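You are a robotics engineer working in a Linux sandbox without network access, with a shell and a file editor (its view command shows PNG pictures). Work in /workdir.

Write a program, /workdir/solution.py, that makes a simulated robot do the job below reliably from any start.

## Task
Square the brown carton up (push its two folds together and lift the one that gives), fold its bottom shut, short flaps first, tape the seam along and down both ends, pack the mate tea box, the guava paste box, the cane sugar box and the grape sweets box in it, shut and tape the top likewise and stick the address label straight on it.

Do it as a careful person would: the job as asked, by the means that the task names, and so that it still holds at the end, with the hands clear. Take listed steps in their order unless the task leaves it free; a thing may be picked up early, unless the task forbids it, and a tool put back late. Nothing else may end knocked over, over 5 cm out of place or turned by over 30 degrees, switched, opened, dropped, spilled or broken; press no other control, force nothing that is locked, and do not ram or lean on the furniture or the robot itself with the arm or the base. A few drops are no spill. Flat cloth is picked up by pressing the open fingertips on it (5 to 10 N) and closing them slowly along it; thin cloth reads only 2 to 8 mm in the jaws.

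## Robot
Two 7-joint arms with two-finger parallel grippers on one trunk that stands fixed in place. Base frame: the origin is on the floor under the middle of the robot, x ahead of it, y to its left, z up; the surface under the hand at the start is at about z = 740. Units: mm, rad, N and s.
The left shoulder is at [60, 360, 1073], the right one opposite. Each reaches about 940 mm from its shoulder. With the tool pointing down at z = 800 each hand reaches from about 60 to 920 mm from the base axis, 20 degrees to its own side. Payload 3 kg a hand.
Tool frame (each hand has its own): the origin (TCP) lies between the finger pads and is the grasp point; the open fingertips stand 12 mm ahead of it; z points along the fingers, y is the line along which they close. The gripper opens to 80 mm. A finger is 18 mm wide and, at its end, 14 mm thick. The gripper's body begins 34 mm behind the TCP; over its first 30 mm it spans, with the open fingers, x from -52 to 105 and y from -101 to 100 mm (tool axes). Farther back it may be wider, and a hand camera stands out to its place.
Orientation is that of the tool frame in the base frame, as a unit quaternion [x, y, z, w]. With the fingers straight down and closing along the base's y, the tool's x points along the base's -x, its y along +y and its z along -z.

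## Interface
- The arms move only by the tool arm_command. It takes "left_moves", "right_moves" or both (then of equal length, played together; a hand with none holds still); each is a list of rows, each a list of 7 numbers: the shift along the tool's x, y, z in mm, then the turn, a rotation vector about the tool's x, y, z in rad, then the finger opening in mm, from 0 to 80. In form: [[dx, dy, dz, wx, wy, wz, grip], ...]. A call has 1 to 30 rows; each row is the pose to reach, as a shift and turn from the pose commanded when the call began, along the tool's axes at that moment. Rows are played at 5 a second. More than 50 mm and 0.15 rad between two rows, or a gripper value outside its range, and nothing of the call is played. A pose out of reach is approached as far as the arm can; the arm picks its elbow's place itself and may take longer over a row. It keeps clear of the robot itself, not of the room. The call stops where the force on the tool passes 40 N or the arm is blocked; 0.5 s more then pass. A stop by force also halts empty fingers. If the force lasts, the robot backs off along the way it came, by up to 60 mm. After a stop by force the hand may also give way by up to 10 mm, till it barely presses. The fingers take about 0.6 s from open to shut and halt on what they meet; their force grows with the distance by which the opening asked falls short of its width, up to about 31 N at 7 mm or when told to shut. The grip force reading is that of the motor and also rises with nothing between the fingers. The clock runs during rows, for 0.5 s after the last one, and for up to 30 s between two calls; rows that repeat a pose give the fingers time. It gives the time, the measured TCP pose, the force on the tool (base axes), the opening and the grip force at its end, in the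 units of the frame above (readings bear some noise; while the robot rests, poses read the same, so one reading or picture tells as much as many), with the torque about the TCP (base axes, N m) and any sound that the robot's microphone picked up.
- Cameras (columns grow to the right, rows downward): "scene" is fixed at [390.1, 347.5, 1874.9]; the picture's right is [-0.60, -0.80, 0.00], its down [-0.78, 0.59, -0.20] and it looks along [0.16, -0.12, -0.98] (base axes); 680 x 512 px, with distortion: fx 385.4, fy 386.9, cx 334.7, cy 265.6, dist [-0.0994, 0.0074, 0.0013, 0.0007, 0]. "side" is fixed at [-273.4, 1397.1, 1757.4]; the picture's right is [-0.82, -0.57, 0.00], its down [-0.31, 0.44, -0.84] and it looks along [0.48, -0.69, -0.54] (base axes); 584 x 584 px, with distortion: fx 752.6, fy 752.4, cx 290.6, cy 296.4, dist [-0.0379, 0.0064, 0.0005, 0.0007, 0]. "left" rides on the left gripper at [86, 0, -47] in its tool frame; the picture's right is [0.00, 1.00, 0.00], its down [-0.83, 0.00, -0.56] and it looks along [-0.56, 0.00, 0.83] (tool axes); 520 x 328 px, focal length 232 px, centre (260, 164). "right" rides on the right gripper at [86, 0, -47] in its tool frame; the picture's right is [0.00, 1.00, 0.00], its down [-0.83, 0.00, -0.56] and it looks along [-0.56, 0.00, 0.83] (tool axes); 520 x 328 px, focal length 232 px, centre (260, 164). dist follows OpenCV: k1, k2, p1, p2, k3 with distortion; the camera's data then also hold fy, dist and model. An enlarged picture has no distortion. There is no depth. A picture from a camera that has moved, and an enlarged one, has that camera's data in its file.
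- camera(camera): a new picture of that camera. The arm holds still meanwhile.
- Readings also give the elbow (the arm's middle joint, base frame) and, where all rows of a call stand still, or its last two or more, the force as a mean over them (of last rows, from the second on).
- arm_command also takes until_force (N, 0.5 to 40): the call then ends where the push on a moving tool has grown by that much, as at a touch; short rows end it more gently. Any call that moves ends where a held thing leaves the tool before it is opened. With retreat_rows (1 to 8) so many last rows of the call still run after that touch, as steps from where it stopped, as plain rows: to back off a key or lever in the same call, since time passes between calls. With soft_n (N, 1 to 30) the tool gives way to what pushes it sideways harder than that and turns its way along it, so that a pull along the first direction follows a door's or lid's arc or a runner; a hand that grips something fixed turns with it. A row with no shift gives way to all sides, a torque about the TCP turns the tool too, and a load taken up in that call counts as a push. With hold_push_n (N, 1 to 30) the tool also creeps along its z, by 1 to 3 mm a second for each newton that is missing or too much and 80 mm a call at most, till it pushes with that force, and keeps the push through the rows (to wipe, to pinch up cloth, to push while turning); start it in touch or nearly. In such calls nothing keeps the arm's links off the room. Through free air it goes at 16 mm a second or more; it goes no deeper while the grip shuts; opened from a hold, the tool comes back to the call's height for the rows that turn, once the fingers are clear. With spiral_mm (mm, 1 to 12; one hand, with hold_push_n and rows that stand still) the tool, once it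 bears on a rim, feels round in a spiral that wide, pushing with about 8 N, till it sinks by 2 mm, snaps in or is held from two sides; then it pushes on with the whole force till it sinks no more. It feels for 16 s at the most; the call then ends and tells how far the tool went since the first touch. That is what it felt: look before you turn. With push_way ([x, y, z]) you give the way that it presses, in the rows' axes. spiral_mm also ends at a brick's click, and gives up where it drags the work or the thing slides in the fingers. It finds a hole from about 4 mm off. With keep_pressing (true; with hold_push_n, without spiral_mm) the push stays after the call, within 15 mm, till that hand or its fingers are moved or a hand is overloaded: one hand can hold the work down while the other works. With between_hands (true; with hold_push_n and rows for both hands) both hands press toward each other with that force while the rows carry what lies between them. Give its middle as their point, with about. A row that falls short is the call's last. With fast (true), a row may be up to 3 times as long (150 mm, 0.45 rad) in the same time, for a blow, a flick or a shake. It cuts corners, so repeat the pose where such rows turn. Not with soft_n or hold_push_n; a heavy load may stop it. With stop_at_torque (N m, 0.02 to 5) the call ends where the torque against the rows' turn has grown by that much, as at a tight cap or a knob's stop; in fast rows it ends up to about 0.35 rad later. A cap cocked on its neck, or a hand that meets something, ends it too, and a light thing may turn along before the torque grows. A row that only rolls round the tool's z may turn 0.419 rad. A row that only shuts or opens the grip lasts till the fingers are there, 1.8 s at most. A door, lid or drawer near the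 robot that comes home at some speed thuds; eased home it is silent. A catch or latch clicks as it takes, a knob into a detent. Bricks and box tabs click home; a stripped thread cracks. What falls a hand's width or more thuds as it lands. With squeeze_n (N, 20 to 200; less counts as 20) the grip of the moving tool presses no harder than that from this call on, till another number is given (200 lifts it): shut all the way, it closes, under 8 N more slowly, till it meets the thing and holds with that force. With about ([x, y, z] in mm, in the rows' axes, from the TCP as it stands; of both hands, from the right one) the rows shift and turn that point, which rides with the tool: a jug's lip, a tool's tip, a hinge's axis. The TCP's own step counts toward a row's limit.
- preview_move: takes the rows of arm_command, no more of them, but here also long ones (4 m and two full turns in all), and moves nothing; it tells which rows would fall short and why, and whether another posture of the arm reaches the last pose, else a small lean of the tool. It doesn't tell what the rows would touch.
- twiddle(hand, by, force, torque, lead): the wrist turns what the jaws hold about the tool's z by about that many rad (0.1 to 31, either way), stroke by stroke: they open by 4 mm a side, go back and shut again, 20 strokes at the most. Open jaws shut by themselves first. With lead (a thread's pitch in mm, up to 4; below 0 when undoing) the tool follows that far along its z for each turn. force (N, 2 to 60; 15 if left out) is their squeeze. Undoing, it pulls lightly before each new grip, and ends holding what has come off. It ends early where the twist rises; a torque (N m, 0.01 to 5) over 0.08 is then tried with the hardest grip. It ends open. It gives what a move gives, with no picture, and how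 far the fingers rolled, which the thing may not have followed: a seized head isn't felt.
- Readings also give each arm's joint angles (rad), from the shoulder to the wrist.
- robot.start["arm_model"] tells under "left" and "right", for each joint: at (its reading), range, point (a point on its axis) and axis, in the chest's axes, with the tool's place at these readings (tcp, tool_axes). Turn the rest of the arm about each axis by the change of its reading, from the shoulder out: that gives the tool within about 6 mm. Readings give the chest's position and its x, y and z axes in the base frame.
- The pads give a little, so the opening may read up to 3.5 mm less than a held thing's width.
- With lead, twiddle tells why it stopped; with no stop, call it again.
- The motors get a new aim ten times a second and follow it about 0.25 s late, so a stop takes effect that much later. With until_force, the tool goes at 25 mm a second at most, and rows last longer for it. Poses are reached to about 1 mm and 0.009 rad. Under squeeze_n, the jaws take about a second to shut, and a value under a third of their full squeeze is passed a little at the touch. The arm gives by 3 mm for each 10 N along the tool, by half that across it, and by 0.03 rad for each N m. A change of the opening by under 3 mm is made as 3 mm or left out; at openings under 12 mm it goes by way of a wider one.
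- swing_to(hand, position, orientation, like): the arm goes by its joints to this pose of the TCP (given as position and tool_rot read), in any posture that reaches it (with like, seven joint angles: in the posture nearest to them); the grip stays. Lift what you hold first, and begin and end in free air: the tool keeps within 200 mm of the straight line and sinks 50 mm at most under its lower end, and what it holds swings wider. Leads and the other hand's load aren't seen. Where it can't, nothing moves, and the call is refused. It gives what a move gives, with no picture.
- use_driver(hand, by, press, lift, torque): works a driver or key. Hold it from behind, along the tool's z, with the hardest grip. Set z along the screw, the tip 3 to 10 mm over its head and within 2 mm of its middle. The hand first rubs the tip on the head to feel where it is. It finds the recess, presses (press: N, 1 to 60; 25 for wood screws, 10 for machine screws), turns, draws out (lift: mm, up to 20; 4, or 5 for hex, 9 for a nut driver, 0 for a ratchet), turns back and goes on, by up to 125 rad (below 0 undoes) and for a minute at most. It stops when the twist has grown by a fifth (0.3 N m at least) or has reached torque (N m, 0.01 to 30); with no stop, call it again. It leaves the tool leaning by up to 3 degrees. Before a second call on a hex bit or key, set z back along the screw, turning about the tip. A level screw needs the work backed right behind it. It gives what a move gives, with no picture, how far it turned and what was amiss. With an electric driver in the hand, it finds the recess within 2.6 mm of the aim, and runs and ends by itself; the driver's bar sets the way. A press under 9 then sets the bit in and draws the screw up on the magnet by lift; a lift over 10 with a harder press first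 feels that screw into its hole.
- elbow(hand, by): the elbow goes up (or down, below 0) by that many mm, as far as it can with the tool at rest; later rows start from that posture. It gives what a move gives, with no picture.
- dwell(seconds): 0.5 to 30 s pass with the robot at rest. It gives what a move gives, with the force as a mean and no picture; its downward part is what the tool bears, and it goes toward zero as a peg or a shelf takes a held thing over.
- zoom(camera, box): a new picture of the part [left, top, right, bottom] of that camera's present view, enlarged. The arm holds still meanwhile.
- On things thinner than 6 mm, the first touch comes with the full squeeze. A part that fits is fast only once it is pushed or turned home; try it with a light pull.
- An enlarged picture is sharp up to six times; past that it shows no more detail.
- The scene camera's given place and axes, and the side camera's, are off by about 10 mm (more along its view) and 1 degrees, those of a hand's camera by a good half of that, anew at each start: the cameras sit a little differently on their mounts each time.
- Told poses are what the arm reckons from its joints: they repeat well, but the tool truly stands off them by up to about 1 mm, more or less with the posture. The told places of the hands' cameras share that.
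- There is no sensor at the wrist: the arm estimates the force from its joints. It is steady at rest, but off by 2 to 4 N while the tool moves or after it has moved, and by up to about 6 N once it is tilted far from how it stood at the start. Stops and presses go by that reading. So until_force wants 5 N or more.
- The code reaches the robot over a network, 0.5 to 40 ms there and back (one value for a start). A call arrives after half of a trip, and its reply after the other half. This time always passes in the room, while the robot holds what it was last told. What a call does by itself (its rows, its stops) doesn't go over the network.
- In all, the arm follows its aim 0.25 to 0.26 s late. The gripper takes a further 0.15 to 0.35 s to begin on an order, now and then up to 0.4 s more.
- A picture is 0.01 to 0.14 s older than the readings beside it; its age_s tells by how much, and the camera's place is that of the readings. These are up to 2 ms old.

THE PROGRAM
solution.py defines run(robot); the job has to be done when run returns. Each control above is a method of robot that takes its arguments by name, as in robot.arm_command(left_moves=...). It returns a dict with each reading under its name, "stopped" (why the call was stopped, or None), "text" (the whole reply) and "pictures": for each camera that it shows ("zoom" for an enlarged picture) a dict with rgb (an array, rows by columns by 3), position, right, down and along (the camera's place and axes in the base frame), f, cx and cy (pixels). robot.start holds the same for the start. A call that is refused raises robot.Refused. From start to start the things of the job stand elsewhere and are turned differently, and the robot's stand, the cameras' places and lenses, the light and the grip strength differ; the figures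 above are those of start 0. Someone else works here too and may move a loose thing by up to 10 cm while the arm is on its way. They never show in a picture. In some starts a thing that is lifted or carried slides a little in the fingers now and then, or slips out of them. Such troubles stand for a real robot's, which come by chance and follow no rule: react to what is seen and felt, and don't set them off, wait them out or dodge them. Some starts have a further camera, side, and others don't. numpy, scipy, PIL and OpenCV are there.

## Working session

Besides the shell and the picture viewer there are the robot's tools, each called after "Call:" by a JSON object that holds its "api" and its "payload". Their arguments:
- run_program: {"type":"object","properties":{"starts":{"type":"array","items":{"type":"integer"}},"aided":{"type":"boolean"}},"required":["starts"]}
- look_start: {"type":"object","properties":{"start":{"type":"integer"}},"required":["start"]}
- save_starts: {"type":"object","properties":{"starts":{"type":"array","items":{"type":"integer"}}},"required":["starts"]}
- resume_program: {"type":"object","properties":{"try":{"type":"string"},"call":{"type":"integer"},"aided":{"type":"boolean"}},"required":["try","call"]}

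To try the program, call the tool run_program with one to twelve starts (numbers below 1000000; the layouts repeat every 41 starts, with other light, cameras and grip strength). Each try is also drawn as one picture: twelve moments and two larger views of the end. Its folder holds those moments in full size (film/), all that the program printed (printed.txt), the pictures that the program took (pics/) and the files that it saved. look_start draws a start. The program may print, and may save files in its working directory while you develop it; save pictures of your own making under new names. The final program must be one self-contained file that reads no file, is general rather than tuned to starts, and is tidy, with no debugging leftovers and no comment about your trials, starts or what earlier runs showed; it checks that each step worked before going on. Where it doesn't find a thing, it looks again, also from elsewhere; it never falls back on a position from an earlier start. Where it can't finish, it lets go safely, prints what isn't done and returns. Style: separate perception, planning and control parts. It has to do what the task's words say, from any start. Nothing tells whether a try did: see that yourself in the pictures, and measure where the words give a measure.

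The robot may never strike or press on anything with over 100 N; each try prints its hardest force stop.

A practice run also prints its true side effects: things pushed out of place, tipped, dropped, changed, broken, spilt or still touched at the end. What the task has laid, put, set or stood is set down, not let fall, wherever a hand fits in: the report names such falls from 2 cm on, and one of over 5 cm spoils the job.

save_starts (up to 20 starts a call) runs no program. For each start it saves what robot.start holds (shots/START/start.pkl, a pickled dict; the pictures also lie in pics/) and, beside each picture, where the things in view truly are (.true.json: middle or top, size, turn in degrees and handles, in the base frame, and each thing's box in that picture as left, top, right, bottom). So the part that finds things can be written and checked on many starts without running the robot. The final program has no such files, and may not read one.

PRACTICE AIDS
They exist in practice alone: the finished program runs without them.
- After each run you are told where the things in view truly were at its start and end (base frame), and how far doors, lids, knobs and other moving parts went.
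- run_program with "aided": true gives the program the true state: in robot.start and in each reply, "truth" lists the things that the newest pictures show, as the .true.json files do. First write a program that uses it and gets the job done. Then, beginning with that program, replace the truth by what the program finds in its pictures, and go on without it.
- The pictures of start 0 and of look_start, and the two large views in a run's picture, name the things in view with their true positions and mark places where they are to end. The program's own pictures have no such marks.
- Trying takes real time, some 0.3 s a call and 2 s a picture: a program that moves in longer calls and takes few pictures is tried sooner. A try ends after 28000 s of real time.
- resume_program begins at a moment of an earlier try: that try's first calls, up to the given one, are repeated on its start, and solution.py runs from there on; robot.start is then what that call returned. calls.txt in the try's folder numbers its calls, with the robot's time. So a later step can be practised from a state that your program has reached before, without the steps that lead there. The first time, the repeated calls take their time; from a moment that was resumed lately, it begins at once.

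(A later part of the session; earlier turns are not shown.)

```bash
cd /workdir; ls; ls dev; wc -l dev/*.py
```

```text
__pycache__
dev
pics
runs
shots
solution.py
start0
arm.py
build.sh
e1.py
e2.py
fl.py
flip.py
gun.py
kin.py
lab.py
lib.py
m.png
m0.png
m1.png
mont.py
pr.sh
sq.py
summ.py
summ2.py
t1.py
t2.py
t3.py
t4.py
t5.py
t6.py
t7.py
viz.py
    1 dev/arm.py
   16 dev/e1.py
    5 dev/e2.py
   19 dev/fl.py
   25 dev/flip.py
   22 dev/gun.py
   32 dev/kin.py
    3 dev/lab.py
  117 dev/lib.py
   15 dev/mont.py
   25 dev/sq.py
    7 dev/summ.py
    9 dev/summ2.py
   20 dev/t1.py
   20 dev/t2.py
   15 dev/t3.py
   15 dev/t4.py
   10 dev/t5.py
   15 dev/t6.py
   13 dev/t7.py
   29 dev/viz.py
  433 total
```

```bash
cd /workdir; cat dev/lib.py dev/kin.py dev/build.sh dev/pr.sh; nproc; free -g
```

```text
import numpy as np, time, json, pickle
import cv2
from scipy.spatial.transform import Rotation as Rot, Slerp
np.set_printoptions(precision=1,suppress=True,linewidth=200)
V=lambda *a: np.array(a,float)
def unit(v): v=np.asarray(v,float); return v/np.linalg.norm(v)
def T(R=None,p=(0,0,0)):
    M=np.eye(4)
    if R is not None: M[:3,:3]=R
    M[:3,3]=p; return M
def rot(ax,deg): return Rot.from_rotvec(unit(ax)*np.radians(deg)).as_matrix()
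Rx=lambda d:rot((1,0,0),d); Ry=lambda d:rot((0,1,0),d); Rz=lambda d:rot((0,0,1),d)
DOWN=np.diag([-1.,1,-1])
def axes(z,y=None,x=None):
    z=unit(z)
    if y is not None:
        y=unit(y-z*np.dot(y,z)); x=np.cross(y,z)
    else:
        x=unit(x-z*np.dot(x,z)); y=np.cross(z,x)
    return np.c_[x,y,z]
def inv(M): return T(M[:3,:3].T,-M[:3,:3].T@M[:3,3])
def app(M,p): return np.asarray(p,float)@M[:3,:3].T+M[:3,3]
def shift(M,d): N=M.copy(); N[:3,3]+=d; return N
def local(M,d): return M@T(None,d)
def about(M,pt,ax,deg):
    R=rot(ax,deg); pt=np.asarray(pt,float); return T(R,pt-R@pt)@M
def blend(A,B,s):
    w=Rot.from_matrix(A[:3,:3].T@B[:3,:3]).as_rotvec()
    return T(A[:3,:3]@Rot.from_rotvec(w*s).as_matrix(),A[:3,3]+(B[:3,3]-A[:3,3])*s)
def gap(A,B): return np.linalg.norm(A[:3,3]-B[:3,3]),Rot.from_matrix(A[:3,:3].T@B[:3,:3]).magnitude()
CAM_P=V(86,0,-47); CAM_R=np.c_[V(0,1,0),V(-.8271,0,-.562),V(-.562,0,.8271)]
def look_pose(target,along,dist,down=(1,0,0)):
    a=unit(along); d=unit(np.asarray(down,float)-a*np.dot(down,a)); r=np.cross(d,a)
    R=np.c_[r,d,a]@CAM_R.T; R=Rot.from_matrix(R).as_matrix()
    return T(R,np.asarray(target,float)-a*dist-R@CAM_P)
HANDS=('left','right')
class Bot:
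    def __init__(s,robot):
        s.r=robot; s.last=robot.start; s.truth={}; s.n=0
        s.cmd={h:s.pose(h) for h in HANDS}; s.grip={h:float(min(80,max(0,s.last[h+'_grip_width']))) for h in HANDS}
        s.note(robot.start); s.log=dict(globals().get('STATES',{}))
        st=s.log.get('%.1f'%s.last['clock'])
        if st: s.cmd={h:np.array(v) for h,v in st[0].items()}; s.grip=dict(st[1]); print('state restored')
    def keep(s):
        s.log['%.1f'%s.last['clock']]=[{h:v.round(5).tolist() for h,v in s.cmd.items()},dict(s.grip)]; json.dump(s.log,open('state.json','w'))
    def note(s,r):
        if 'truth' in r:
            t=r['truth']; t=t['things'] if isinstance(t,dict) else t
            s.fresh={o['name']:o for o in t}; s.truth.update(s.fresh)
        if 'left_position' in r: s.last=r
        return r
    def call(s,name,**k):
        s.n+=1
        return s.note(getattr(s.r,name)(**k))
    def pose(s,h): return T(Rot.from_quat(s.last[h+'_tool_rot']).as_matrix(),s.last[h+'_position'])
    def force(s,h): return np.array(s.last[h+'_contact_force'])
    def width(s,h): return s.last[h+'_grip_width']
    def joints(s,h): return np.array(s.last[h+'_joint angles'])
    def show(s,tag=''):
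        r=s.last
        extra=[l for l in r['text'].split('\n') if not l.startswith(('stops so far','stopped in','clock','left_','right_','chest','left joints','right joints'))]
        print('#%d %s t=%.0f'%(s.n,tag,r['clock']),' | '.join('%s p=%s F=%s w=%.1f'%(h[0],s.pose(h)[:3,3],s.force(h),s.width(h)) for h in HANDS),r['stopped'] or '',extra or '')
    def swing(s,h,P,like=None):
        k={} if like is None else dict(like=[float(v) for v in like])
        r=s.call('swing_to',hand=h,position=P[:3,3].tolist(),orientation=Rot.from_matrix(P[:3,:3]).as_quat().tolist(),**k)
        s.cmd[h]=s.pose(h) if r['stopped'] else P.copy()
        s.keep(); return r
    def go(s,left=None,right=None,gl=None,gr=None,step=30,turn=0.12,hold=0,**opt):
        """left/right: pose or list of poses (equal length), played together"""
        P={h:(None if p is None else [p] if isinstance(p,np.ndarray) else list(p)) for h,p in (('left',left),('right',right))}
        for h,g in (('left',gl),('right',gr)):
            if g is not None:
                s.grip[h]=g
        n=max([len(p) for p in P.values() if p] or [1])
        for h,g in (('left',gl),('right',gr)):
            if g is not None and P[h] is None: P[h]=[s.cmd[h]]*n
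        P={h:p for h,p in P.items() if p}
        rows={h:[] for h in P}; prev={h:s.cmd[h] for h in P}
        for i in range(n):
            m=max(1,int(np.ceil(max(max(gap(prev[h],P[h][i])[0]/step,gap(prev[h],P[h][i])[1]/turn) for h in P)-1e-6)))
            for h in P:
                rows[h]+=[blend(prev[h],P[h][i],(j+1)/m) for j in range(m)]; prev[h]=P[h][i]
        for h in P: rows[h]+=[rows[h][-1]]*hold
        N=len(next(iter(rows.values()))); k=int(np.ceil(N/30)); size=int(np.ceil(N/k))
        for a in range(0,N,size):
            args={}
            for h in P:
                I=inv(s.cmd[h]); out=[]
                for Q in rows[h][a:a+size]:
                    D=I@Q; out.append([*map(float,D[:3,3]),*map(float,Rot.from_matrix(D[:3,:3]).as_rotvec()),float(s.grip[h])])
                args[h+'_moves']=out
            r=s.call('arm_command',**args,**opt)
            soft=any(k in opt for k in('soft_n','hold_push_n'))
            for h in P: s.cmd[h]=s.pose(h) if (r['stopped'] or soft) else rows[h][a:a+size][-1]
            for h in P:
                d,an=gap(s.cmd[h],s.pose(h))
                if d>16 or an>.12:
                    print('   SHORT',h,'%.0f %.2f'%(d,an)); s.show(); s.cmd[h]=s.pose(h); raise RuntimeError('short')
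            s.keep()
            if r['stopped']: break
        return r
    def move(s,h,P=None,g=None,**k):
        return s.go(**{h:P,'g'+h[0]:g},**k)
    def pic(s,c): return s.call('camera',camera=c)['pictures'][c]
    def zoom(s,c,box): return s.call('zoom',camera=c,box=[int(v) for v in box])['pictures']['zoom']
    def zoom_at(s,c,pt,half):
        cam=s.r.start['pictures'][c] if c in s.r.start.get('pictures',{}) else None
        if cam is None: cam=s.__dict__.setdefault('_cams',{}).get(c) or s.pic(c); s._cams[c]=cam
        d=np.asarray(pt,float)-cam['position']; z=d@cam['along']
        u=cam['cx']+cam['f']*(d@cam['right'])/z; v=cam['cy']+cam['f']*(d@cam['down'])/z
        H,W=cam['rgb'].shape[:2]; a=half*cam['f']/z; b=a*H/W
        return s.zoom(c,[max(0,u-a),max(0,v-b),min(W,u+a),min(H,v+b)])
    def carton(s,tag=''):
        t=s.fresh; c=t.get('brown carton')
        d={''.join(w[0] for w in k.replace('brown carton ','').replace(' flap','').split()):v['now'] for k,v in sorted(t.items()) if 'now' in v}
        print('  ',tag,'carton',c and '%s yaw %s tilt %s'%(c['centre'],c['yaw'],c['tilt']),' '.join('%s=%.1f'%kv for kv in d.items()))
def tip(R,p): return T(R,np.asarray(p,float)-R[:,2]*10)
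class Kin:
    def __init__(s,start,h):
        m=start['arm_model'][h]; s.at=np.array(m['at']); s.rng=np.array(m['range']); s.pt=np.array(m['point'])+V(0,0,1073); s.ax=np.array([unit(a) for a in m['axis']])
        s.home=T(Rot.from_matrix(np.array(m['tool_axes']).T).as_matrix(),np.array(m['tcp'])+V(0,0,1073))
        s.K=np.array([[[0,-a[2],a[1]],[a[2],0,-a[0]],[-a[1],a[0],0]] for a in s.ax]); s.K2=s.K@s.K
    def fk(s,q,full=False):
        d=q-s.at; Rs=np.eye(3)+np.sin(d)[:,None,None]*s.K+(1-np.cos(d))[:,None,None]*s.K2
        R=np.eye(3); p=np.zeros(3); A=np.empty((7,3)); P=np.empty((7,3))
        for i in range(7):
            A[i]=R@s.ax[i]; P[i]=R@s.pt[i]+p; R=R@Rs[i]; p=P[i]-R@s.pt[i]
        M=T(R,p)@s.home
        return (M,A,P) if full else M
    def ik(s,G,q,it=60,centre=0.15):
        q=np.array(q,float); mid=s.rng.mean(1); half=(s.rng[:,1]-s.rng[:,0])/2
        for k in range(it):
            M,A,P=s.fk(q,True)
            e=np.r_[(G[:3,3]-M[:3,3])/300,Rot.from_matrix(G[:3,:3]@M[:3,:3].T).as_rotvec()]
            J=np.vstack([np.cross(A,M[:3,3]-P).T/300,A.T]); Ji=J.T@np.linalg.inv(J@J.T+1e-3*np.eye(6))
            u=(q-mid)/half; g=-centre*u**5*(k<it-6)
            dq=Ji@e+g-Ji@(J@g); dq*=min(1,.4/max(1e-9,abs(dq).max()))
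            q=np.clip(q+dq,s.rng[:,0],s.rng[:,1])
            if abs(dq).max()<1e-3: break
        d,a=gap(s.fk(q),G)
        return q,d+300*a,np.minimum(q-s.rng[:,0],s.rng[:,1]-q).min()
def best(b,h,G,n=16,near=None):
    k=b.__dict__.setdefault('K',{}).get(h) or b.K.setdefault(h,Kin(ARM,h)); rng=np.random.default_rng(0); out=[]
    for i in range(n):
        q0=k.at+rng.normal(0,.8,7) if i else k.at
        q,e,m=k.ik(G,np.clip(q0,k.rng[:,0],k.rng[:,1]))
        if e<2: 
            el=k.fk(q,True)[2][3]; out.append((min(m,.4)-.03*np.abs(q-b.joints(h)).max()+el[2]/1000+min(abs(el[1]),350)/2000,q))
    out.sort(key=lambda t:-t[0]); return out[0][1]
#!/bin/bash
# usage: [R=030] build.sh exp.py  -> solution.py = lib + experiment (+ commanded poses of run R, for resuming)
cd /workdir/dev; cat lib.py "$@" > ../solution.py
if [ -n "$R" ]; then f=$(find ../runs/${R}_* -name state.json | head -1); echo "STATES=json.loads('''$(cat $f)''')" >> ../solution.py; fi
python3 -m py_compile ../solution.py && echo built
#!/bin/bash
# last run's printed output, compact
d=$(ls -d /workdir/runs/*/ | tail -${2:-1} | head -1); cut -c1-260 $d/printed.txt | ${1:-cat}
2
               total        used        free      shared  buff/cache   available
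Mem:               3           0           3           0           0           3
Swap:              0           0           0
```

```bash
cd /workdir; for f in sq fl gun flip lab viz mont; do echo "#### $f"; cat dev/$f.py; done; cat dev/arm.py | cut -c1-1500
```

```text
#### sq
def square(b,table):
    R0=Rz(-90)@DOWN; RR0=Rz(90)@DOWN
    c=b.truth['brown carton']; X,Y=c['centre'][:2]
    b.go(left=T(R0,(X-25,Y+135,900)),right=T(RR0,(X-25,Y-280,900)),gl=30,gr=30); b.pic('scene')
    def fin(t,side,y,z,below=0):
        R=Rx(-t)@(R0 if side>0 else RR0)
        return tip(R,V(X-25,y,z)+9*R[:,0]+below*R[:,2])
    b.go(left=fin(4.5,1,Y+116,790),right=fin(4.5,-1,Y-266,790),step=30)
    b.go(left=fin(4.5,1,Y+116,743),right=fin(4.5,-1,Y-266,742),hold=1,step=8); b.show()
    st=dict(pre=0)
    def place(th,lift,tl,tr,pre,below):
        H=V(Y-110,744); a=np.radians(lift); h=np.radians(th/2)
        L=H+220*V(np.cos(a),np.sin(a)); R=H+150*V(-np.cos(np.radians(th)-a),np.sin(np.radians(th)-a))
        u=unit(L-R); L=L+u*(3.6*np.sin(h)-pre); R=R-u*(3.6*np.sin(h)-pre)
        return fin(tl,1,L[0],L[1],below[0]),fin(tr,-1,R[0],R[1],below[1])
    def force():
        u=unit(b.pose('left')[:3,3]-b.pose('right')[:3,3]); return (b.force('left')-b.force('right'))@u/2
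    for F,n in ((12,1),(28,1),(32,1)):
        st['pre']+=(F-force())*.45
        l,r=place(2,0,4.5,4.5,st['pre'],(1,7)); b.go(left=l,right=r,hold=1,step=4); print(force())
    def step(th,lift,tl,tr,F):
        st['pre']+=np.clip((F-force())*.45,-6,2) if F else 0
        l,r=place(th,lift,tl,tr,st['pre'],(min(6,1+max(0,lift)*2) if th<40 else 6,7+min(3,lift) if th<40 else 10)); b.go(left=l,right=r,hold=1,step=12); print(th,'F %.1f pre %.1f'%(force(),st['pre']),b.force('left'),b.force('right'),b.last['stopped']); b.carton()
    for row in table: step(*row)
    return step
#### fl
UP=V(0,0,1)
def flapfinger(pivot,inward,phi,r,R,gapmm=0,half=14):
    """tool pose whose fingertip block touches the flap's outer face at radius r"""
    a=np.radians(phi); d=inward*np.sin(a)+UP*np.cos(a); n=-inward*np.cos(a)+UP*np.sin(a)
    corners=np.array([[sx*9,sy*half,10] for sx in(-1,1) for sy in(-1,1)])@R.T
    low=(corners@n).min()
    return T(R,pivot+d*r+n*(1.8+gapmm-low)-d*(R[:,2]@d)*10)
def leaned(inward,lean):
    """closing axis along the hinge, camera outward, top leaning outward"""
    a=np.radians(lean); return axes(-UP*np.cos(a)+inward*np.sin(a),x=-inward)
def flap(b,name):
    f=b.truth['brown carton %s flap'%name]; return np.array(f['pivot']),np.array(f['axis']),f['now']
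def edgeon(inward,lean,cam):
    """closing axis across the hinge, top leaning outward, camera toward cam"""
    a=np.radians(lean); return axes(-UP*np.cos(a)+inward*np.sin(a),x=cam)
def both(b,ps,**k):
    if isinstance(ps,dict): ps=[ps]
    return b.go(left=[p['left'] for p in ps],right=[p['right'] for p in ps],**k)
up=lambda d,z:{h:shift(v,V(0,0,z)) for h,v in d.items()}
#### gun
ROLLER=V(235,-33,0)
def gunpose(t,roller,th):
    t=unit(t); n=V(0,0,-1); gz=np.cross(t,n); a=np.radians(th)
    gx=n*np.cos(a)+t*np.sin(a); R=np.c_[gx,np.cross(gz,gx),gz]
    return T(R,np.asarray(roller,float)-R@ROLLER)
GRASP=T(DOWN,(55,0,2))
def gunline(b,tag=''):
    g=b.truth['red tape gun']; print('   gun',tag,g['centre'],g['yaw'],g['tilt'],g['handles'],'M',b.last['right_moment'],'gf',b.last['right_grip_force'],'in hand',app(inv(b.pose('right')),g['handles'][0]),app(inv(b.pose('right')),g['centre']))
def takegun(b,lean=12):
    for k in range(3):
        g=b.truth['red tape gun']; G=T(Rz(g['yaw']),g['handles'][0]); P=G@GRASP@T(Rx(lean))
        b.move('right',local(P,V(0,0,-100)),g=50); b.move('right',local(P,V(0,0,-25))); b.move('right',P,hold=1,step=5); b.show()
        b.move('right',g=0,hold=3); b.show(); gunline(b)
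        b.move('right',shift(P,V(0,0,40)),step=10,hold=2); b.show(); gunline(b)
        if b.width('right')>15: break
    b.move('right',shift(P,V(0,0,250)),hold=2); b.show(); gunline(b)
    return P
def brief(b,tag=''):
    r=b.last; t=b.truth; c=t['brown carton']; G=b.pose('right')@inv(GRASP)
    fl=' '.join('%s=%.0f'%(k.split()[2][0]+k.split()[3][0],v['now']) for k,v in sorted(t.items()) if 'flap' in k and abs(v['now'])>5)
    heard=[l for l in r['text'].split('\n') if l.startswith('heard')]
    print('#%d %s roller%s F%s M%.2f w%.1f | L F%s | %s y%.0f t%.0f %s'%(b.n,tag,app(G,ROLLER),b.force('right'),r['right_moment'][0],b.width('right'),b.force('left'),c['centre'],c['yaw'],c['tilt'],fl),r['stopped'] or '',*heard)
#### flip
def flipR(s,rho,lean):
    R=axes(V(0,-s,0),x=V(0,0,-1)); R=Ry(rho)@R
    return R@Ry(lean)
def onwall(R,pt,n,half=54):
    c=np.array([[sx*9,sy*half,10] for sx in(-1,1) for sy in(-1,1)])@R.T
    return T(R,pt-R[:,2]*10+n*((R[:,2]*10)@n-(c@n).min()))
def two(b,tag=''):
    c=b.truth['brown carton']; t=b.truth
    fl=' '.join('%s=%.0f'%(k.split()[2][0]+k.split()[3][0],v['now']) for k,v in sorted(t.items()) if 'flap' in k and 'top' in k)
    heard=[l for l in b.last['text'].split('\n') if l.startswith('heard')]
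    print('#%d %s L%s F%s R%s F%s | %s y%.0f t%.0f %s'%(b.n,tag,b.pose('left')[:3,3],b.force('left'),b.pose('right')[:3,3],b.force('right'),c['centre'],c['yaw'],c['tilt'],fl),b.last['stopped'] or '',*heard)
def flip(b,X,Y):
    def P(rho,lean,z,gap):
        return {h:onwall(flipR(s,rho,lean),V(X,Y+s*(113.6+gap),z),V(0,s,0)) for h,s in(('left',1),('right',-1))}
    b.go(left=shift(b.cmd['left'],V(0,0,max(0,1100-b.cmd['left'][2,3]))),right=shift(b.cmd['right'],V(0,0,max(0,1100-b.cmd['right'][2,3]))),gl=80,gr=80)
    p=P(0,45,1050,60)
    b.swing('left',p['left'],like=[0.4,0.4,-0.4,2.1,1.4,1.3,-2.5]); b.swing('right',p['right'],like=[0.5,0.5,-0.2,2.1,1.5,1.1,-2.4]); two(b)
    both(b,P(0,45,861,20),step=40); two(b)
    both(b,P(0,45,861,-4),step=5,hold=1); two(b,'squeeze')
    both(b,[P(0,45,880,-4),P(0,30,910,-4),P(0,15,930,-4),P(0,0,940,-4)],hold=1); two(b,'up')
    both(b,[P(r,0,940,-4) for r in range(6,181,6)],turn=.14,hold=1); two(b,'rolled'); b.pic('side')
    both(b,[P(180,-12,900,-4),P(180,-25,835,-4)],hold=1); two(b,'low')
    both(b,P(180,-25,818,-4),step=5,hold=1); two(b,'down')
    both(b,P(180,-25,818,20),step=5,hold=1); two(b,'off')
    both(b,P(180,-25,1050,70),step=40); two(b,'clear')
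#### lab
def lab(b,tag=''):
    o=b.truth['address label']; heard=[l for l in b.last['text'].split('\n') if l.startswith('heard')]
    print('#%d %s R%s F%s w%.1f L%s F%s| label %s yaw %s tilt %s size %s z %s'%(b.n,tag,b.pose('right')[:3,3],b.force('right'),b.width('right'),b.pose('left')[:3,3],b.force('left'),o['centre'],o['yaw'],o['tilt'],o['size'],o['foot_top_z']),b.last['stopped'] or '',*heard)
#### viz
import json,numpy as np,cv2
def load(p):
    c=json.load(open(p.replace('.png','.json'))); c={k:(np.array(v) if isinstance(v,list) else v) for k,v in c.items()}
    c['rgb']=cv2.imread(p)[:,:,::-1].copy(); return c
def project(c,P):
    d=np.asarray(P,float)-c['position']; z=d@c['along']; x=d@c['right']/z; y=d@c['down']/z
    if 'dist' in c:
        k1,k2,p1,p2,k3=c['dist']; r=x*x+y*y; g=1+k1*r+k2*r*r+k3*r**3
        x,y=x*g+2*p1*x*y+p2*(r+2*x*x),y*g+p1*(r+2*y*y)+2*p2*x*y
    return np.stack([c['cx']+c['f']*x,c['cy']+c.get('fy',c['f'])*y],-1)
def ortho(c,z,x0,x1,y0,y1,k=4,grid=10):
    xs=np.arange(x1,x0,-1/k); ys=np.arange(y1,y0,-1/k)
    Y,X=np.meshgrid(ys,xs); uv=project(c,np.stack([X,Y,np.full_like(X,z)],-1)).astype(np.float32)-.5
    im=cv2.remap(c['rgb'],uv[...,0],uv[...,1],cv2.INTER_CUBIC)
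    if grid:
        o=im.copy()
        for x in range(int(np.ceil(x0/grid))*grid,x1,grid):
            cv2.line(o,(0,int((x1-x)*k)),(im.shape[1],int((x1-x)*k)),(255,255,0),1)
        for y in range(int(np.ceil(y0/grid))*grid,y1,grid):
            cv2.line(o,(int((y1-y)*k),0),(int((y1-y)*k),im.shape[0]),(255,255,0),1)
        im=cv2.addWeighted(im,.75,o,.25,0)
        for x in range(int(np.ceil(x0/grid))*grid,x1,grid): cv2.putText(im,str(x),(0,int((x1-x)*k)),0,.35,(255,255,0))
        for y in range(int(np.ceil(y0/grid))*grid,y1,grid): cv2.putText(im,str(y),(int((y1-y)*k),10),0,.35,(255,255,0))
    return im
def save(im,p='/workdir/dev/m.png'): cv2.imwrite(p,np.ascontiguousarray(im[:,:,::-1]))
def hcat(ims):
    h=max(i.shape[0] for i in ims); return np.hstack([np.pad(i,((0,h-i.shape[0]),(0,2),(0,0))) for i in ims])
def vcat(ims):
    w=max(i.shape[1] for i in ims); return np.vstack([np.pad(i,((0,2),(0,w-i.shape[1]),(0,0))) for i in ims])
#### mont
import sys
from PIL import Image, ImageDraw
def mont(files,out,cols=2,rot=0,scale=1.0):
    ims=[Image.open(f).convert('RGB') for f in files]
    if rot: ims=[i.rotate(rot,expand=True) for i in ims]
    if scale!=1: ims=[i.resize((int(i.width*scale),int(i.height*scale)),Image.LANCZOS) for i in ims]
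    w=max(i.width for i in ims);h=max(i.height for i in ims)
    rows=(len(ims)+cols-1)//cols
    M=Image.new('RGB',(w*cols,h*rows))
    for k,i in enumerate(ims):
        ImageDraw.Draw(i).text((3,3),files[k].split('/')[-1],fill=(255,255,0))
        M.paste(i,((k%cols)*w,(k//cols)*h))
    M.save(out)
if __name__=='__main__':
    mont(sys.argv[4:],'/workdir/dev/m.png',int(sys.argv[1]),int(sys.argv[2]),float(sys.argv[3]))
ARM={'arm_model': {'left': {'at': [-0.05952, -0.36059, 0.04136, 2.5494, 0.01745, 0.95452, -0.03054], 'range': [[-2.86234, 2.86234], [-1.72788, 1.72788], [-2.86234, 2.86234], [0.10472, 3.03687], [-2.86234, 2.86234], [-0.57596, 3.12414], [-3.64774, 2.07694]], 'point': [[60.0, 360.0, 0.0], [60.0, 360.0, 0.0], [-51.3, 353.4, 295.7], [25.9, 354.6, 324.8], [386.5, 364.4, 169.4], [386.5, 364.4, 169.4], [474.2, 367.1, 62.2]], 'axis': [[0.0, 0.0, -1.0], [-0.0595, 0.9982, 0.0], [0.3523, 0.021, -0.9357], [-0.0209, 0.9997, 0.0146], [-0.8145, -0.0255, 0.5796], [-0.031, 0.9995, 0.0004], [0.002, -0.0003, 1.0]], 'slides': [False, False, False, False, False, False, False], 'tcp': [474.0, 367.2, -37.8], 'tool_axes': [[-1.0, -0.0004, 0.002], [-0.0004, 1.0, 0.0003], [-0.002, 0.0003, -1.0]]}, 'right': {'at': [0.44314, 0.49375, 0.08081, 1.54915, -0.04276, 1.10008, 0.53337], 'range': [[-2.86234, 2.86234], [-1.72788, 1.72788], [-2.86234, 2.86234], [0.10472, 3.03687], [-2.86234, 2.86234], [-0.57596, 3.12414], [-3.64774, 2.07694]], 'point': [[60.0, -360.0, 0.0], [60.0, -360.0, 0.0], [195.3, -295.8, 278.3], [257.8, -258.7, 239.3], [586.5, -68.6, 138.7], [586.5, -68.6, 138.7], [662.2, -23.8, 31.8]], 'axis': [[0.0, 0.0, 1.0], [-0.4288, 0.9034, 0.0], [0.4281, 0.2032, 0.8806], [-0.4916, 0.87, 0.0383], [0.7674, 0.4536, -0.4532], [-0.5088, 0.8609, 0.0002], [0.0001, 0.0003, -1.0]], 'slides':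 [False, False, False, False, False, False, False], 'tcp': [662.3, -23.7, -68.2], 'tool_axes': [[-1.0, -0.0003, -0.0001]
```

```bash
cd /workdir; for r in 018 019 021 022 024 028 034 035; do echo "#### $r"; awk '/^def run\(robot\)/{p=1} p' runs/${r}_start0/solution.py | grep -v '^STATES' | cut -c1-260; done
```

```text
#### 018
def run(robot):
    b=Bot(robot)
    b.go(left=shift(b.cmd['left'],V(0,30,150)),right=shift(b.cmd['right'],V(0,-30,80)))
    b.swing('left',T(Rz(-90)@DOWN,(560,330,1100)))
    b.pic('scene'); b.carton()
    f=b.truth['brown carton back bottom flap']['centre']
    G=T(axes(V(1,0,0),x=V(0,-1,0)),(f[0]-38+22,f[1],f[2]))
    b.swing('right',local(G,V(0,0,-60)),like=[1.11,0.61,0.05,2.1,-1.97,1.42,1.16]); b.show()
    b.move('right',G,g=50,step=15,hold=1); b.move('right',g=0,hold=3); b.show(); b.carton()
    P=shift(G,V(0,0,120)); b.move('right',P,step=15,hold=2); b.show(); b.carton()
    b.zoom_at('side',(550,100,900),300)
    Q=T(Ry(90)@G[:3,:3],(600,40,1060)); b.move('right',Q,hold=2); b.show(); b.carton()
    Q=T(DOWN,(600,-10,1020)); b.move('right',Q,hold=2); b.show(); b.carton()
    b.zoom_at('side',(550,100,900),300)
    b.move('right',T(DOWN,(600,-10,740+274-22)),step=5,hold=2); b.show(); b.carton()
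    b.move('right',g=40,hold=2); b.show(); b.carton()
    b.move('right',T(DOWN,(600,-10,1100)),hold=2); b.pic('right'); b.carton()
    b.zoom_at('side',(600,60,900),300); b.carton()
    for k,v in b.fresh.items():
        if 'carton' in k: print(v)
#### 019
def run(robot):
    b=Bot(robot)
    b.go(left=shift(b.cmd['left'],V(0,30,150)),right=shift(b.cmd['right'],V(0,-30,80)))
    b.swing('left',T(Rz(-90)@DOWN,(560,330,1100)))
    b.pic('scene'); b.carton()
    f=b.truth['brown carton back bottom flap']['centre']
    G=T(axes(V(1,0,0),x=V(0,-1,0)),(f[0]-38+22,f[1],f[2]))
    b.move("right",shift(b.cmd["right"],V(-60,0,150))); b.swing("right",shift(G,V(-30,-60,220)),like=[1.11,0.61,0.05,2.1,-1.97,1.42,1.16]); b.move("right",[shift(G,V(-60,0,150)),shift(G,V(-60,0,0))]); b.show()
    b.move('right',G,g=50,step=15,hold=1); b.move('right',g=0,hold=3); b.show(); b.carton()
    P=shift(G,V(0,0,120)); b.move('right',P,step=15,hold=2); b.show(); b.carton()
    b.zoom_at('side',(550,100,900),300)
    Q=T(Ry(90)@G[:3,:3],(600,40,1060)); b.move('right',Q,hold=2); b.show(); b.carton()
    Q=T(DOWN,(600,-10,1020)); b.move('right',Q,hold=2); b.show(); b.carton()
    b.zoom_at('side',(550,100,900),300)
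    b.move('right',T(DOWN,(600,-10,740+274-22)),step=5,hold=2); b.show(); b.carton()
    b.move('right',g=40,hold=2); b.show(); b.carton()
    b.move('right',T(DOWN,(600,-10,1100)),hold=2); b.pic('right'); b.carton()
    b.zoom_at('side',(600,60,900),300); b.carton()
    for k,v in b.fresh.items():
        if 'carton' in k: print(v)
#### 021
def run(robot):
    b=Bot(robot)
    R=b.cmd['right'][:3,:3]
    b.move('right',T(R,(670,40,1020))); b.move('right',T(R,(670,40,992)),step=5,hold=1); b.move('right',g=30,hold=2)
    b.move('right',T(R,(670,40,1100))); b.move('right',T(DOWN,(600,-200,1100)),g=0); b.move('left',T(DOWN,(600,300,1100)),g=0)
    b.pic('scene'); b.carton()
    for k in('left bottom','right bottom','back bottom'): print(flap(b,k))
#### 022
def run(robot):
    b=Bot(robot); b.pic('side'); b.carton()
    pl=V(595-15,165,933); pr=V(595+15,-59,933)
    il=V(0,-1,0); ir=V(0,1,0); cam=V(-1,0,0)
    def P(phi,gap=0):
        r=np.interp(phi,[0,60,90,140],[55,50,40,32]); lean=50
        return dict(left=flapfinger(pl,il,phi,r,edgeon(il,lean,cam),gap),right=flapfinger(pr,ir,phi,r,edgeon(ir,lean,cam),gap))
    both(b,up(P(0,30),100)); both(b,P(0,30)); both(b,P(0,6),step=8)
    now=0
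    for top in (10,25,50,90,110,130):
        for phi in np.arange(now+15,top,15).tolist()+[top]:
            both(b,P(phi),step=8,hold=1)
        b.show(top); b.carton()
        if top in(90,130): b.zoom_at('side',(600,60,930),250)
        now=max(0,top*.45-5)
        both(b,[P(p,0 if p>now else 3) for p in np.linspace(top,now,5)],step=8,hold=2); b.show('back %d'%now); b.carton()
    both(b,up(P(now,25),80)); b.carton()
    b.call('dwell',seconds=15); b.carton()
    b.zoom_at('side',(600,60,930),250)
#### 024
def run(robot):
    b=Bot(robot); b.pic('side'); b.carton()
    pl=V(593,165,933); pr=V(595,-59,933)
    il=V(0,-1,0); ir=V(0,1,0); cam=V(-1,0,0)
    def P(phi,gap=0):
        r=np.interp(phi,[0,60,90,120,150],[55,50,40,32,30]); lean=np.interp(phi,[60,110,150],[40,22,10]); yaw=np.interp(phi,[60,100],[10,22])
        return dict(left=flapfinger(pl,il,phi,r,Rz(-yaw)@edgeon(il,lean,cam),gap),right=flapfinger(pr,ir,phi,r,Rz(yaw)@edgeon(ir,lean,cam),gap))
    both(b,P(60,20)); both(b,P(60,2),step=8)
    now=60
    for top in (120,135,150):
        for phi in np.arange(now+15,top,15).tolist()+[top]:
            both(b,P(phi),step=6,hold=1)
        b.show(top); b.carton()
        if top in(135,150): b.zoom_at('side',(600,60,930),250)
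        now=top-65
        both(b,[P(p,0 if p>now else 3) for p in np.linspace(top,now,5)],step=8,hold=2); b.show('back %d'%now); b.carton()
    both(b,up(P(now,25),80)); b.carton()
    b.call('dwell',seconds=15); b.carton()
    b.zoom_at('side',(600,60,930),250)
#### 028
def run(robot):
    b=Bot(robot); b.pic('side'); b.pic('scene'); b.carton(); b.show()
    X,Y,TOP=596,55,939
    near=V(X-75,Y,937); far=V(X+75,Y,937); E=V(1,0,0)
    def P(phi,r,g=0,lf=0):
        return dict(left=flapfinger(far,-E,phi,r,leaned(-E,lf),g,34),right=flapfinger(near,E,phi,r,leaned(E,45),g,34))
    p=P(0,55,12)
    b.go(left=shift(b.cmd['left'],V(0,0,max(0,1100-b.cmd['left'][2,3]))),right=shift(b.cmd['right'],V(0,0,max(0,1100-b.cmd['right'][2,3]))))
    b.go(left=T(Rz(-90)@DOWN,(X+40,Y+150,1100)),right=shift(p['right'],V(-20,-100,100)),gl=40,gr=40); b.show()
    both(b,up(p,80)); b.show(); print(b.joints('left'),b.joints('right'))
    both(b,p,step=15); b.show(); b.pic('side')
    for phi,r,lf in((10,55,0),(30,52,0),(50,48,3),(70,42,6),(88,38,8)):
        both(b,P(phi,r,0,lf),step=7,hold=1); b.show(phi); b.carton()
    b.pic('side')
    both(b,[P(60,42,4,6),P(30,52,8,0)],step=15); b.carton()
    b.go(left=shift(b.cmd['left'],V(0,0,70)),right=shift(b.cmd['right'],V(-30,0,70))); b.carton()
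    RL=Rx(-25)@Rz(-90)@DOWN
    b.go(left=tip(RL,(X,Y+60,1050)),right=T(DOWN,(560,-240,1050)),gl=50); b.show()
    b.move('left',tip(RL,(X,Y+60,995))); b.move('left',tip(RL,(X,Y+60,TOP+4)),step=8,hold=1); b.show(); b.carton()
    b.move('left',tip(RL,(X,Y+60,TOP-3)),step=3,hold=2); b.show(); b.carton()
    b.pic('right'); takegun(b); b.pic('side')
    t=V(0,1,0)
    H=lambda y,z,th: gunpose(t,(X,y,z),th)@GRASP
    b.move('right',shift(b.cmd['right'],V(30,0,100)))
    b.swing('right',H(Y-200,960,20),like=[0.4,-0.05,0.1,2.5,-2.6,1.0,0.0]); b.show(); gunline(b); print(b.joints('right'))
    b.move('right',H(Y-150,885,20),hold=1); b.show(); gunline(b); b.pic('side'); b.pic('scene')
#### 034
def run(robot):
    b=Bot(robot); b.grip['right']=0; b.grip['left']=72; b.pic('side'); b.pic('scene')
    X,Y,TOP=598,57,939
    t=V(0,1,0)
    H=lambda y,z,th: gunpose(t,(X,y,z),th)@GRASP
    RL=Rx(-25)@Rz(-90)@DOWN
    b.cmd['right']=H(Y-150,885,20); b.cmd['left']=tip(RL,(X,Y+60,TOP))
    W=Y-113.6; E=Y+114
    b.go(left=tip(RL,(X,Y+60,TOP-3)),right=H(W-20,878,32),hold=1); brief(b,'free')
    for d in (11,8,5,2):
        b.move('right',H(W-d,878,32),step=3,hold=1); brief(b,d)
    for z,d in ((896,1),(914,0),(930,-1)):
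        b.move('right',H(W-d,z,32),step=6,hold=1); brief(b,z)
    b.move('right',[H(W-13,932,32),H(W-12,950,25),H(W-4,956,15),H(W+8,956,5)],step=6,hold=1); brief(b,'over')
    for z in(951,949,947):
        b.move('right',H(W+8,z,0),step=4,hold=1); brief(b,z)
    for y in(40,70):
        b.move('right',H(W+y,947,5),step=7,hold=1); brief(b,y)
    b.move('left',shift(b.cmd['left'],V(0,0,70)),step=10); brief(b,'let go')
    b.move('left',T(RL,(520,480,1200)),step=45)
    for y,th in((120,-10),(170,-35),(218,-60)):
        b.move('right',H(W+y,946,th),step=7,hold=1); brief(b,y)
    b.move('right',[H(E-4,953,-60),H(E+10,953,-68),H(E+16,945,-75),H(E+17,925,-75)],step=6,hold=1); brief(b,'round'); print(b.joints('right'),b.last['right_elbow'])
    b.pic('side')
#### 035
def run(robot):
    b=Bot(robot); b.pic('scene')
    X,Y,TOP=598,57,939
    t=V(0,1,0)
    H=lambda y,z,th: gunpose(t,(X,y,z),th)@GRASP
    R0=Rz(-90)@DOWN
    W=Y-113.6; E=Y+114
    b.move('left',[tip(R0,(560,300,1200)),tip(R0,(X,Y,1180)),tip(R0,(X,Y,TOP+15))],step=40); b.show(); print(b.joints('left'),b.last['left_elbow'])
    b.move('left',tip(R0,(X,Y,TOP-4)),step=5,hold=1); brief(b,'held'); b.pic('side')
    for d in(9,5,2):
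        b.move('right',H(E+d,925,-75),step=3,hold=1); brief(b,d)
    for z in(905,885,875):
        b.move('right',H(E+2,z,-75),step=6,hold=1); brief(b,z)
    for th in(-55,-40):
        b.move('right',H(E+6,875,th),step=6,turn=.08,hold=1); brief(b,th)
    b.move('right',H(E+30,875,-45),step=6,hold=1); brief(b,'off')
    b.move('right',H(E+60,875,-75),step=10,hold=1); brief(b,'off')
    b.move('left',[tip(R0,(X,Y,1180)),tip(R0,(560,300,1200)),tip(R0,(480,520,1200))],step=40)
    b.move('right',[H(E+60,1000,-60),H(Y,1000,-20),H(Y-250,1000,0)],step=45); brief(b,'back')
    b.zoom_at('side',(X,Y+80,880),150)
    g=V(522,-243,769); P=T(Rz(5),g)@GRASP@T(Rx(12))
    b.swing('right',shift(P,V(0,0,330)),like=[0.2,0.3,0,1.9,0,1,0.2]); b.move('right',shift(P,V(0,0,25)),step=40)
    b.move('right',shift(P,V(0,0,2)),step=5,hold=1); b.show(); b.move('right',g=50,hold=2); b.move('right',local(P,V(0,0,-120))); b.pic('right'); gunline(b)
```

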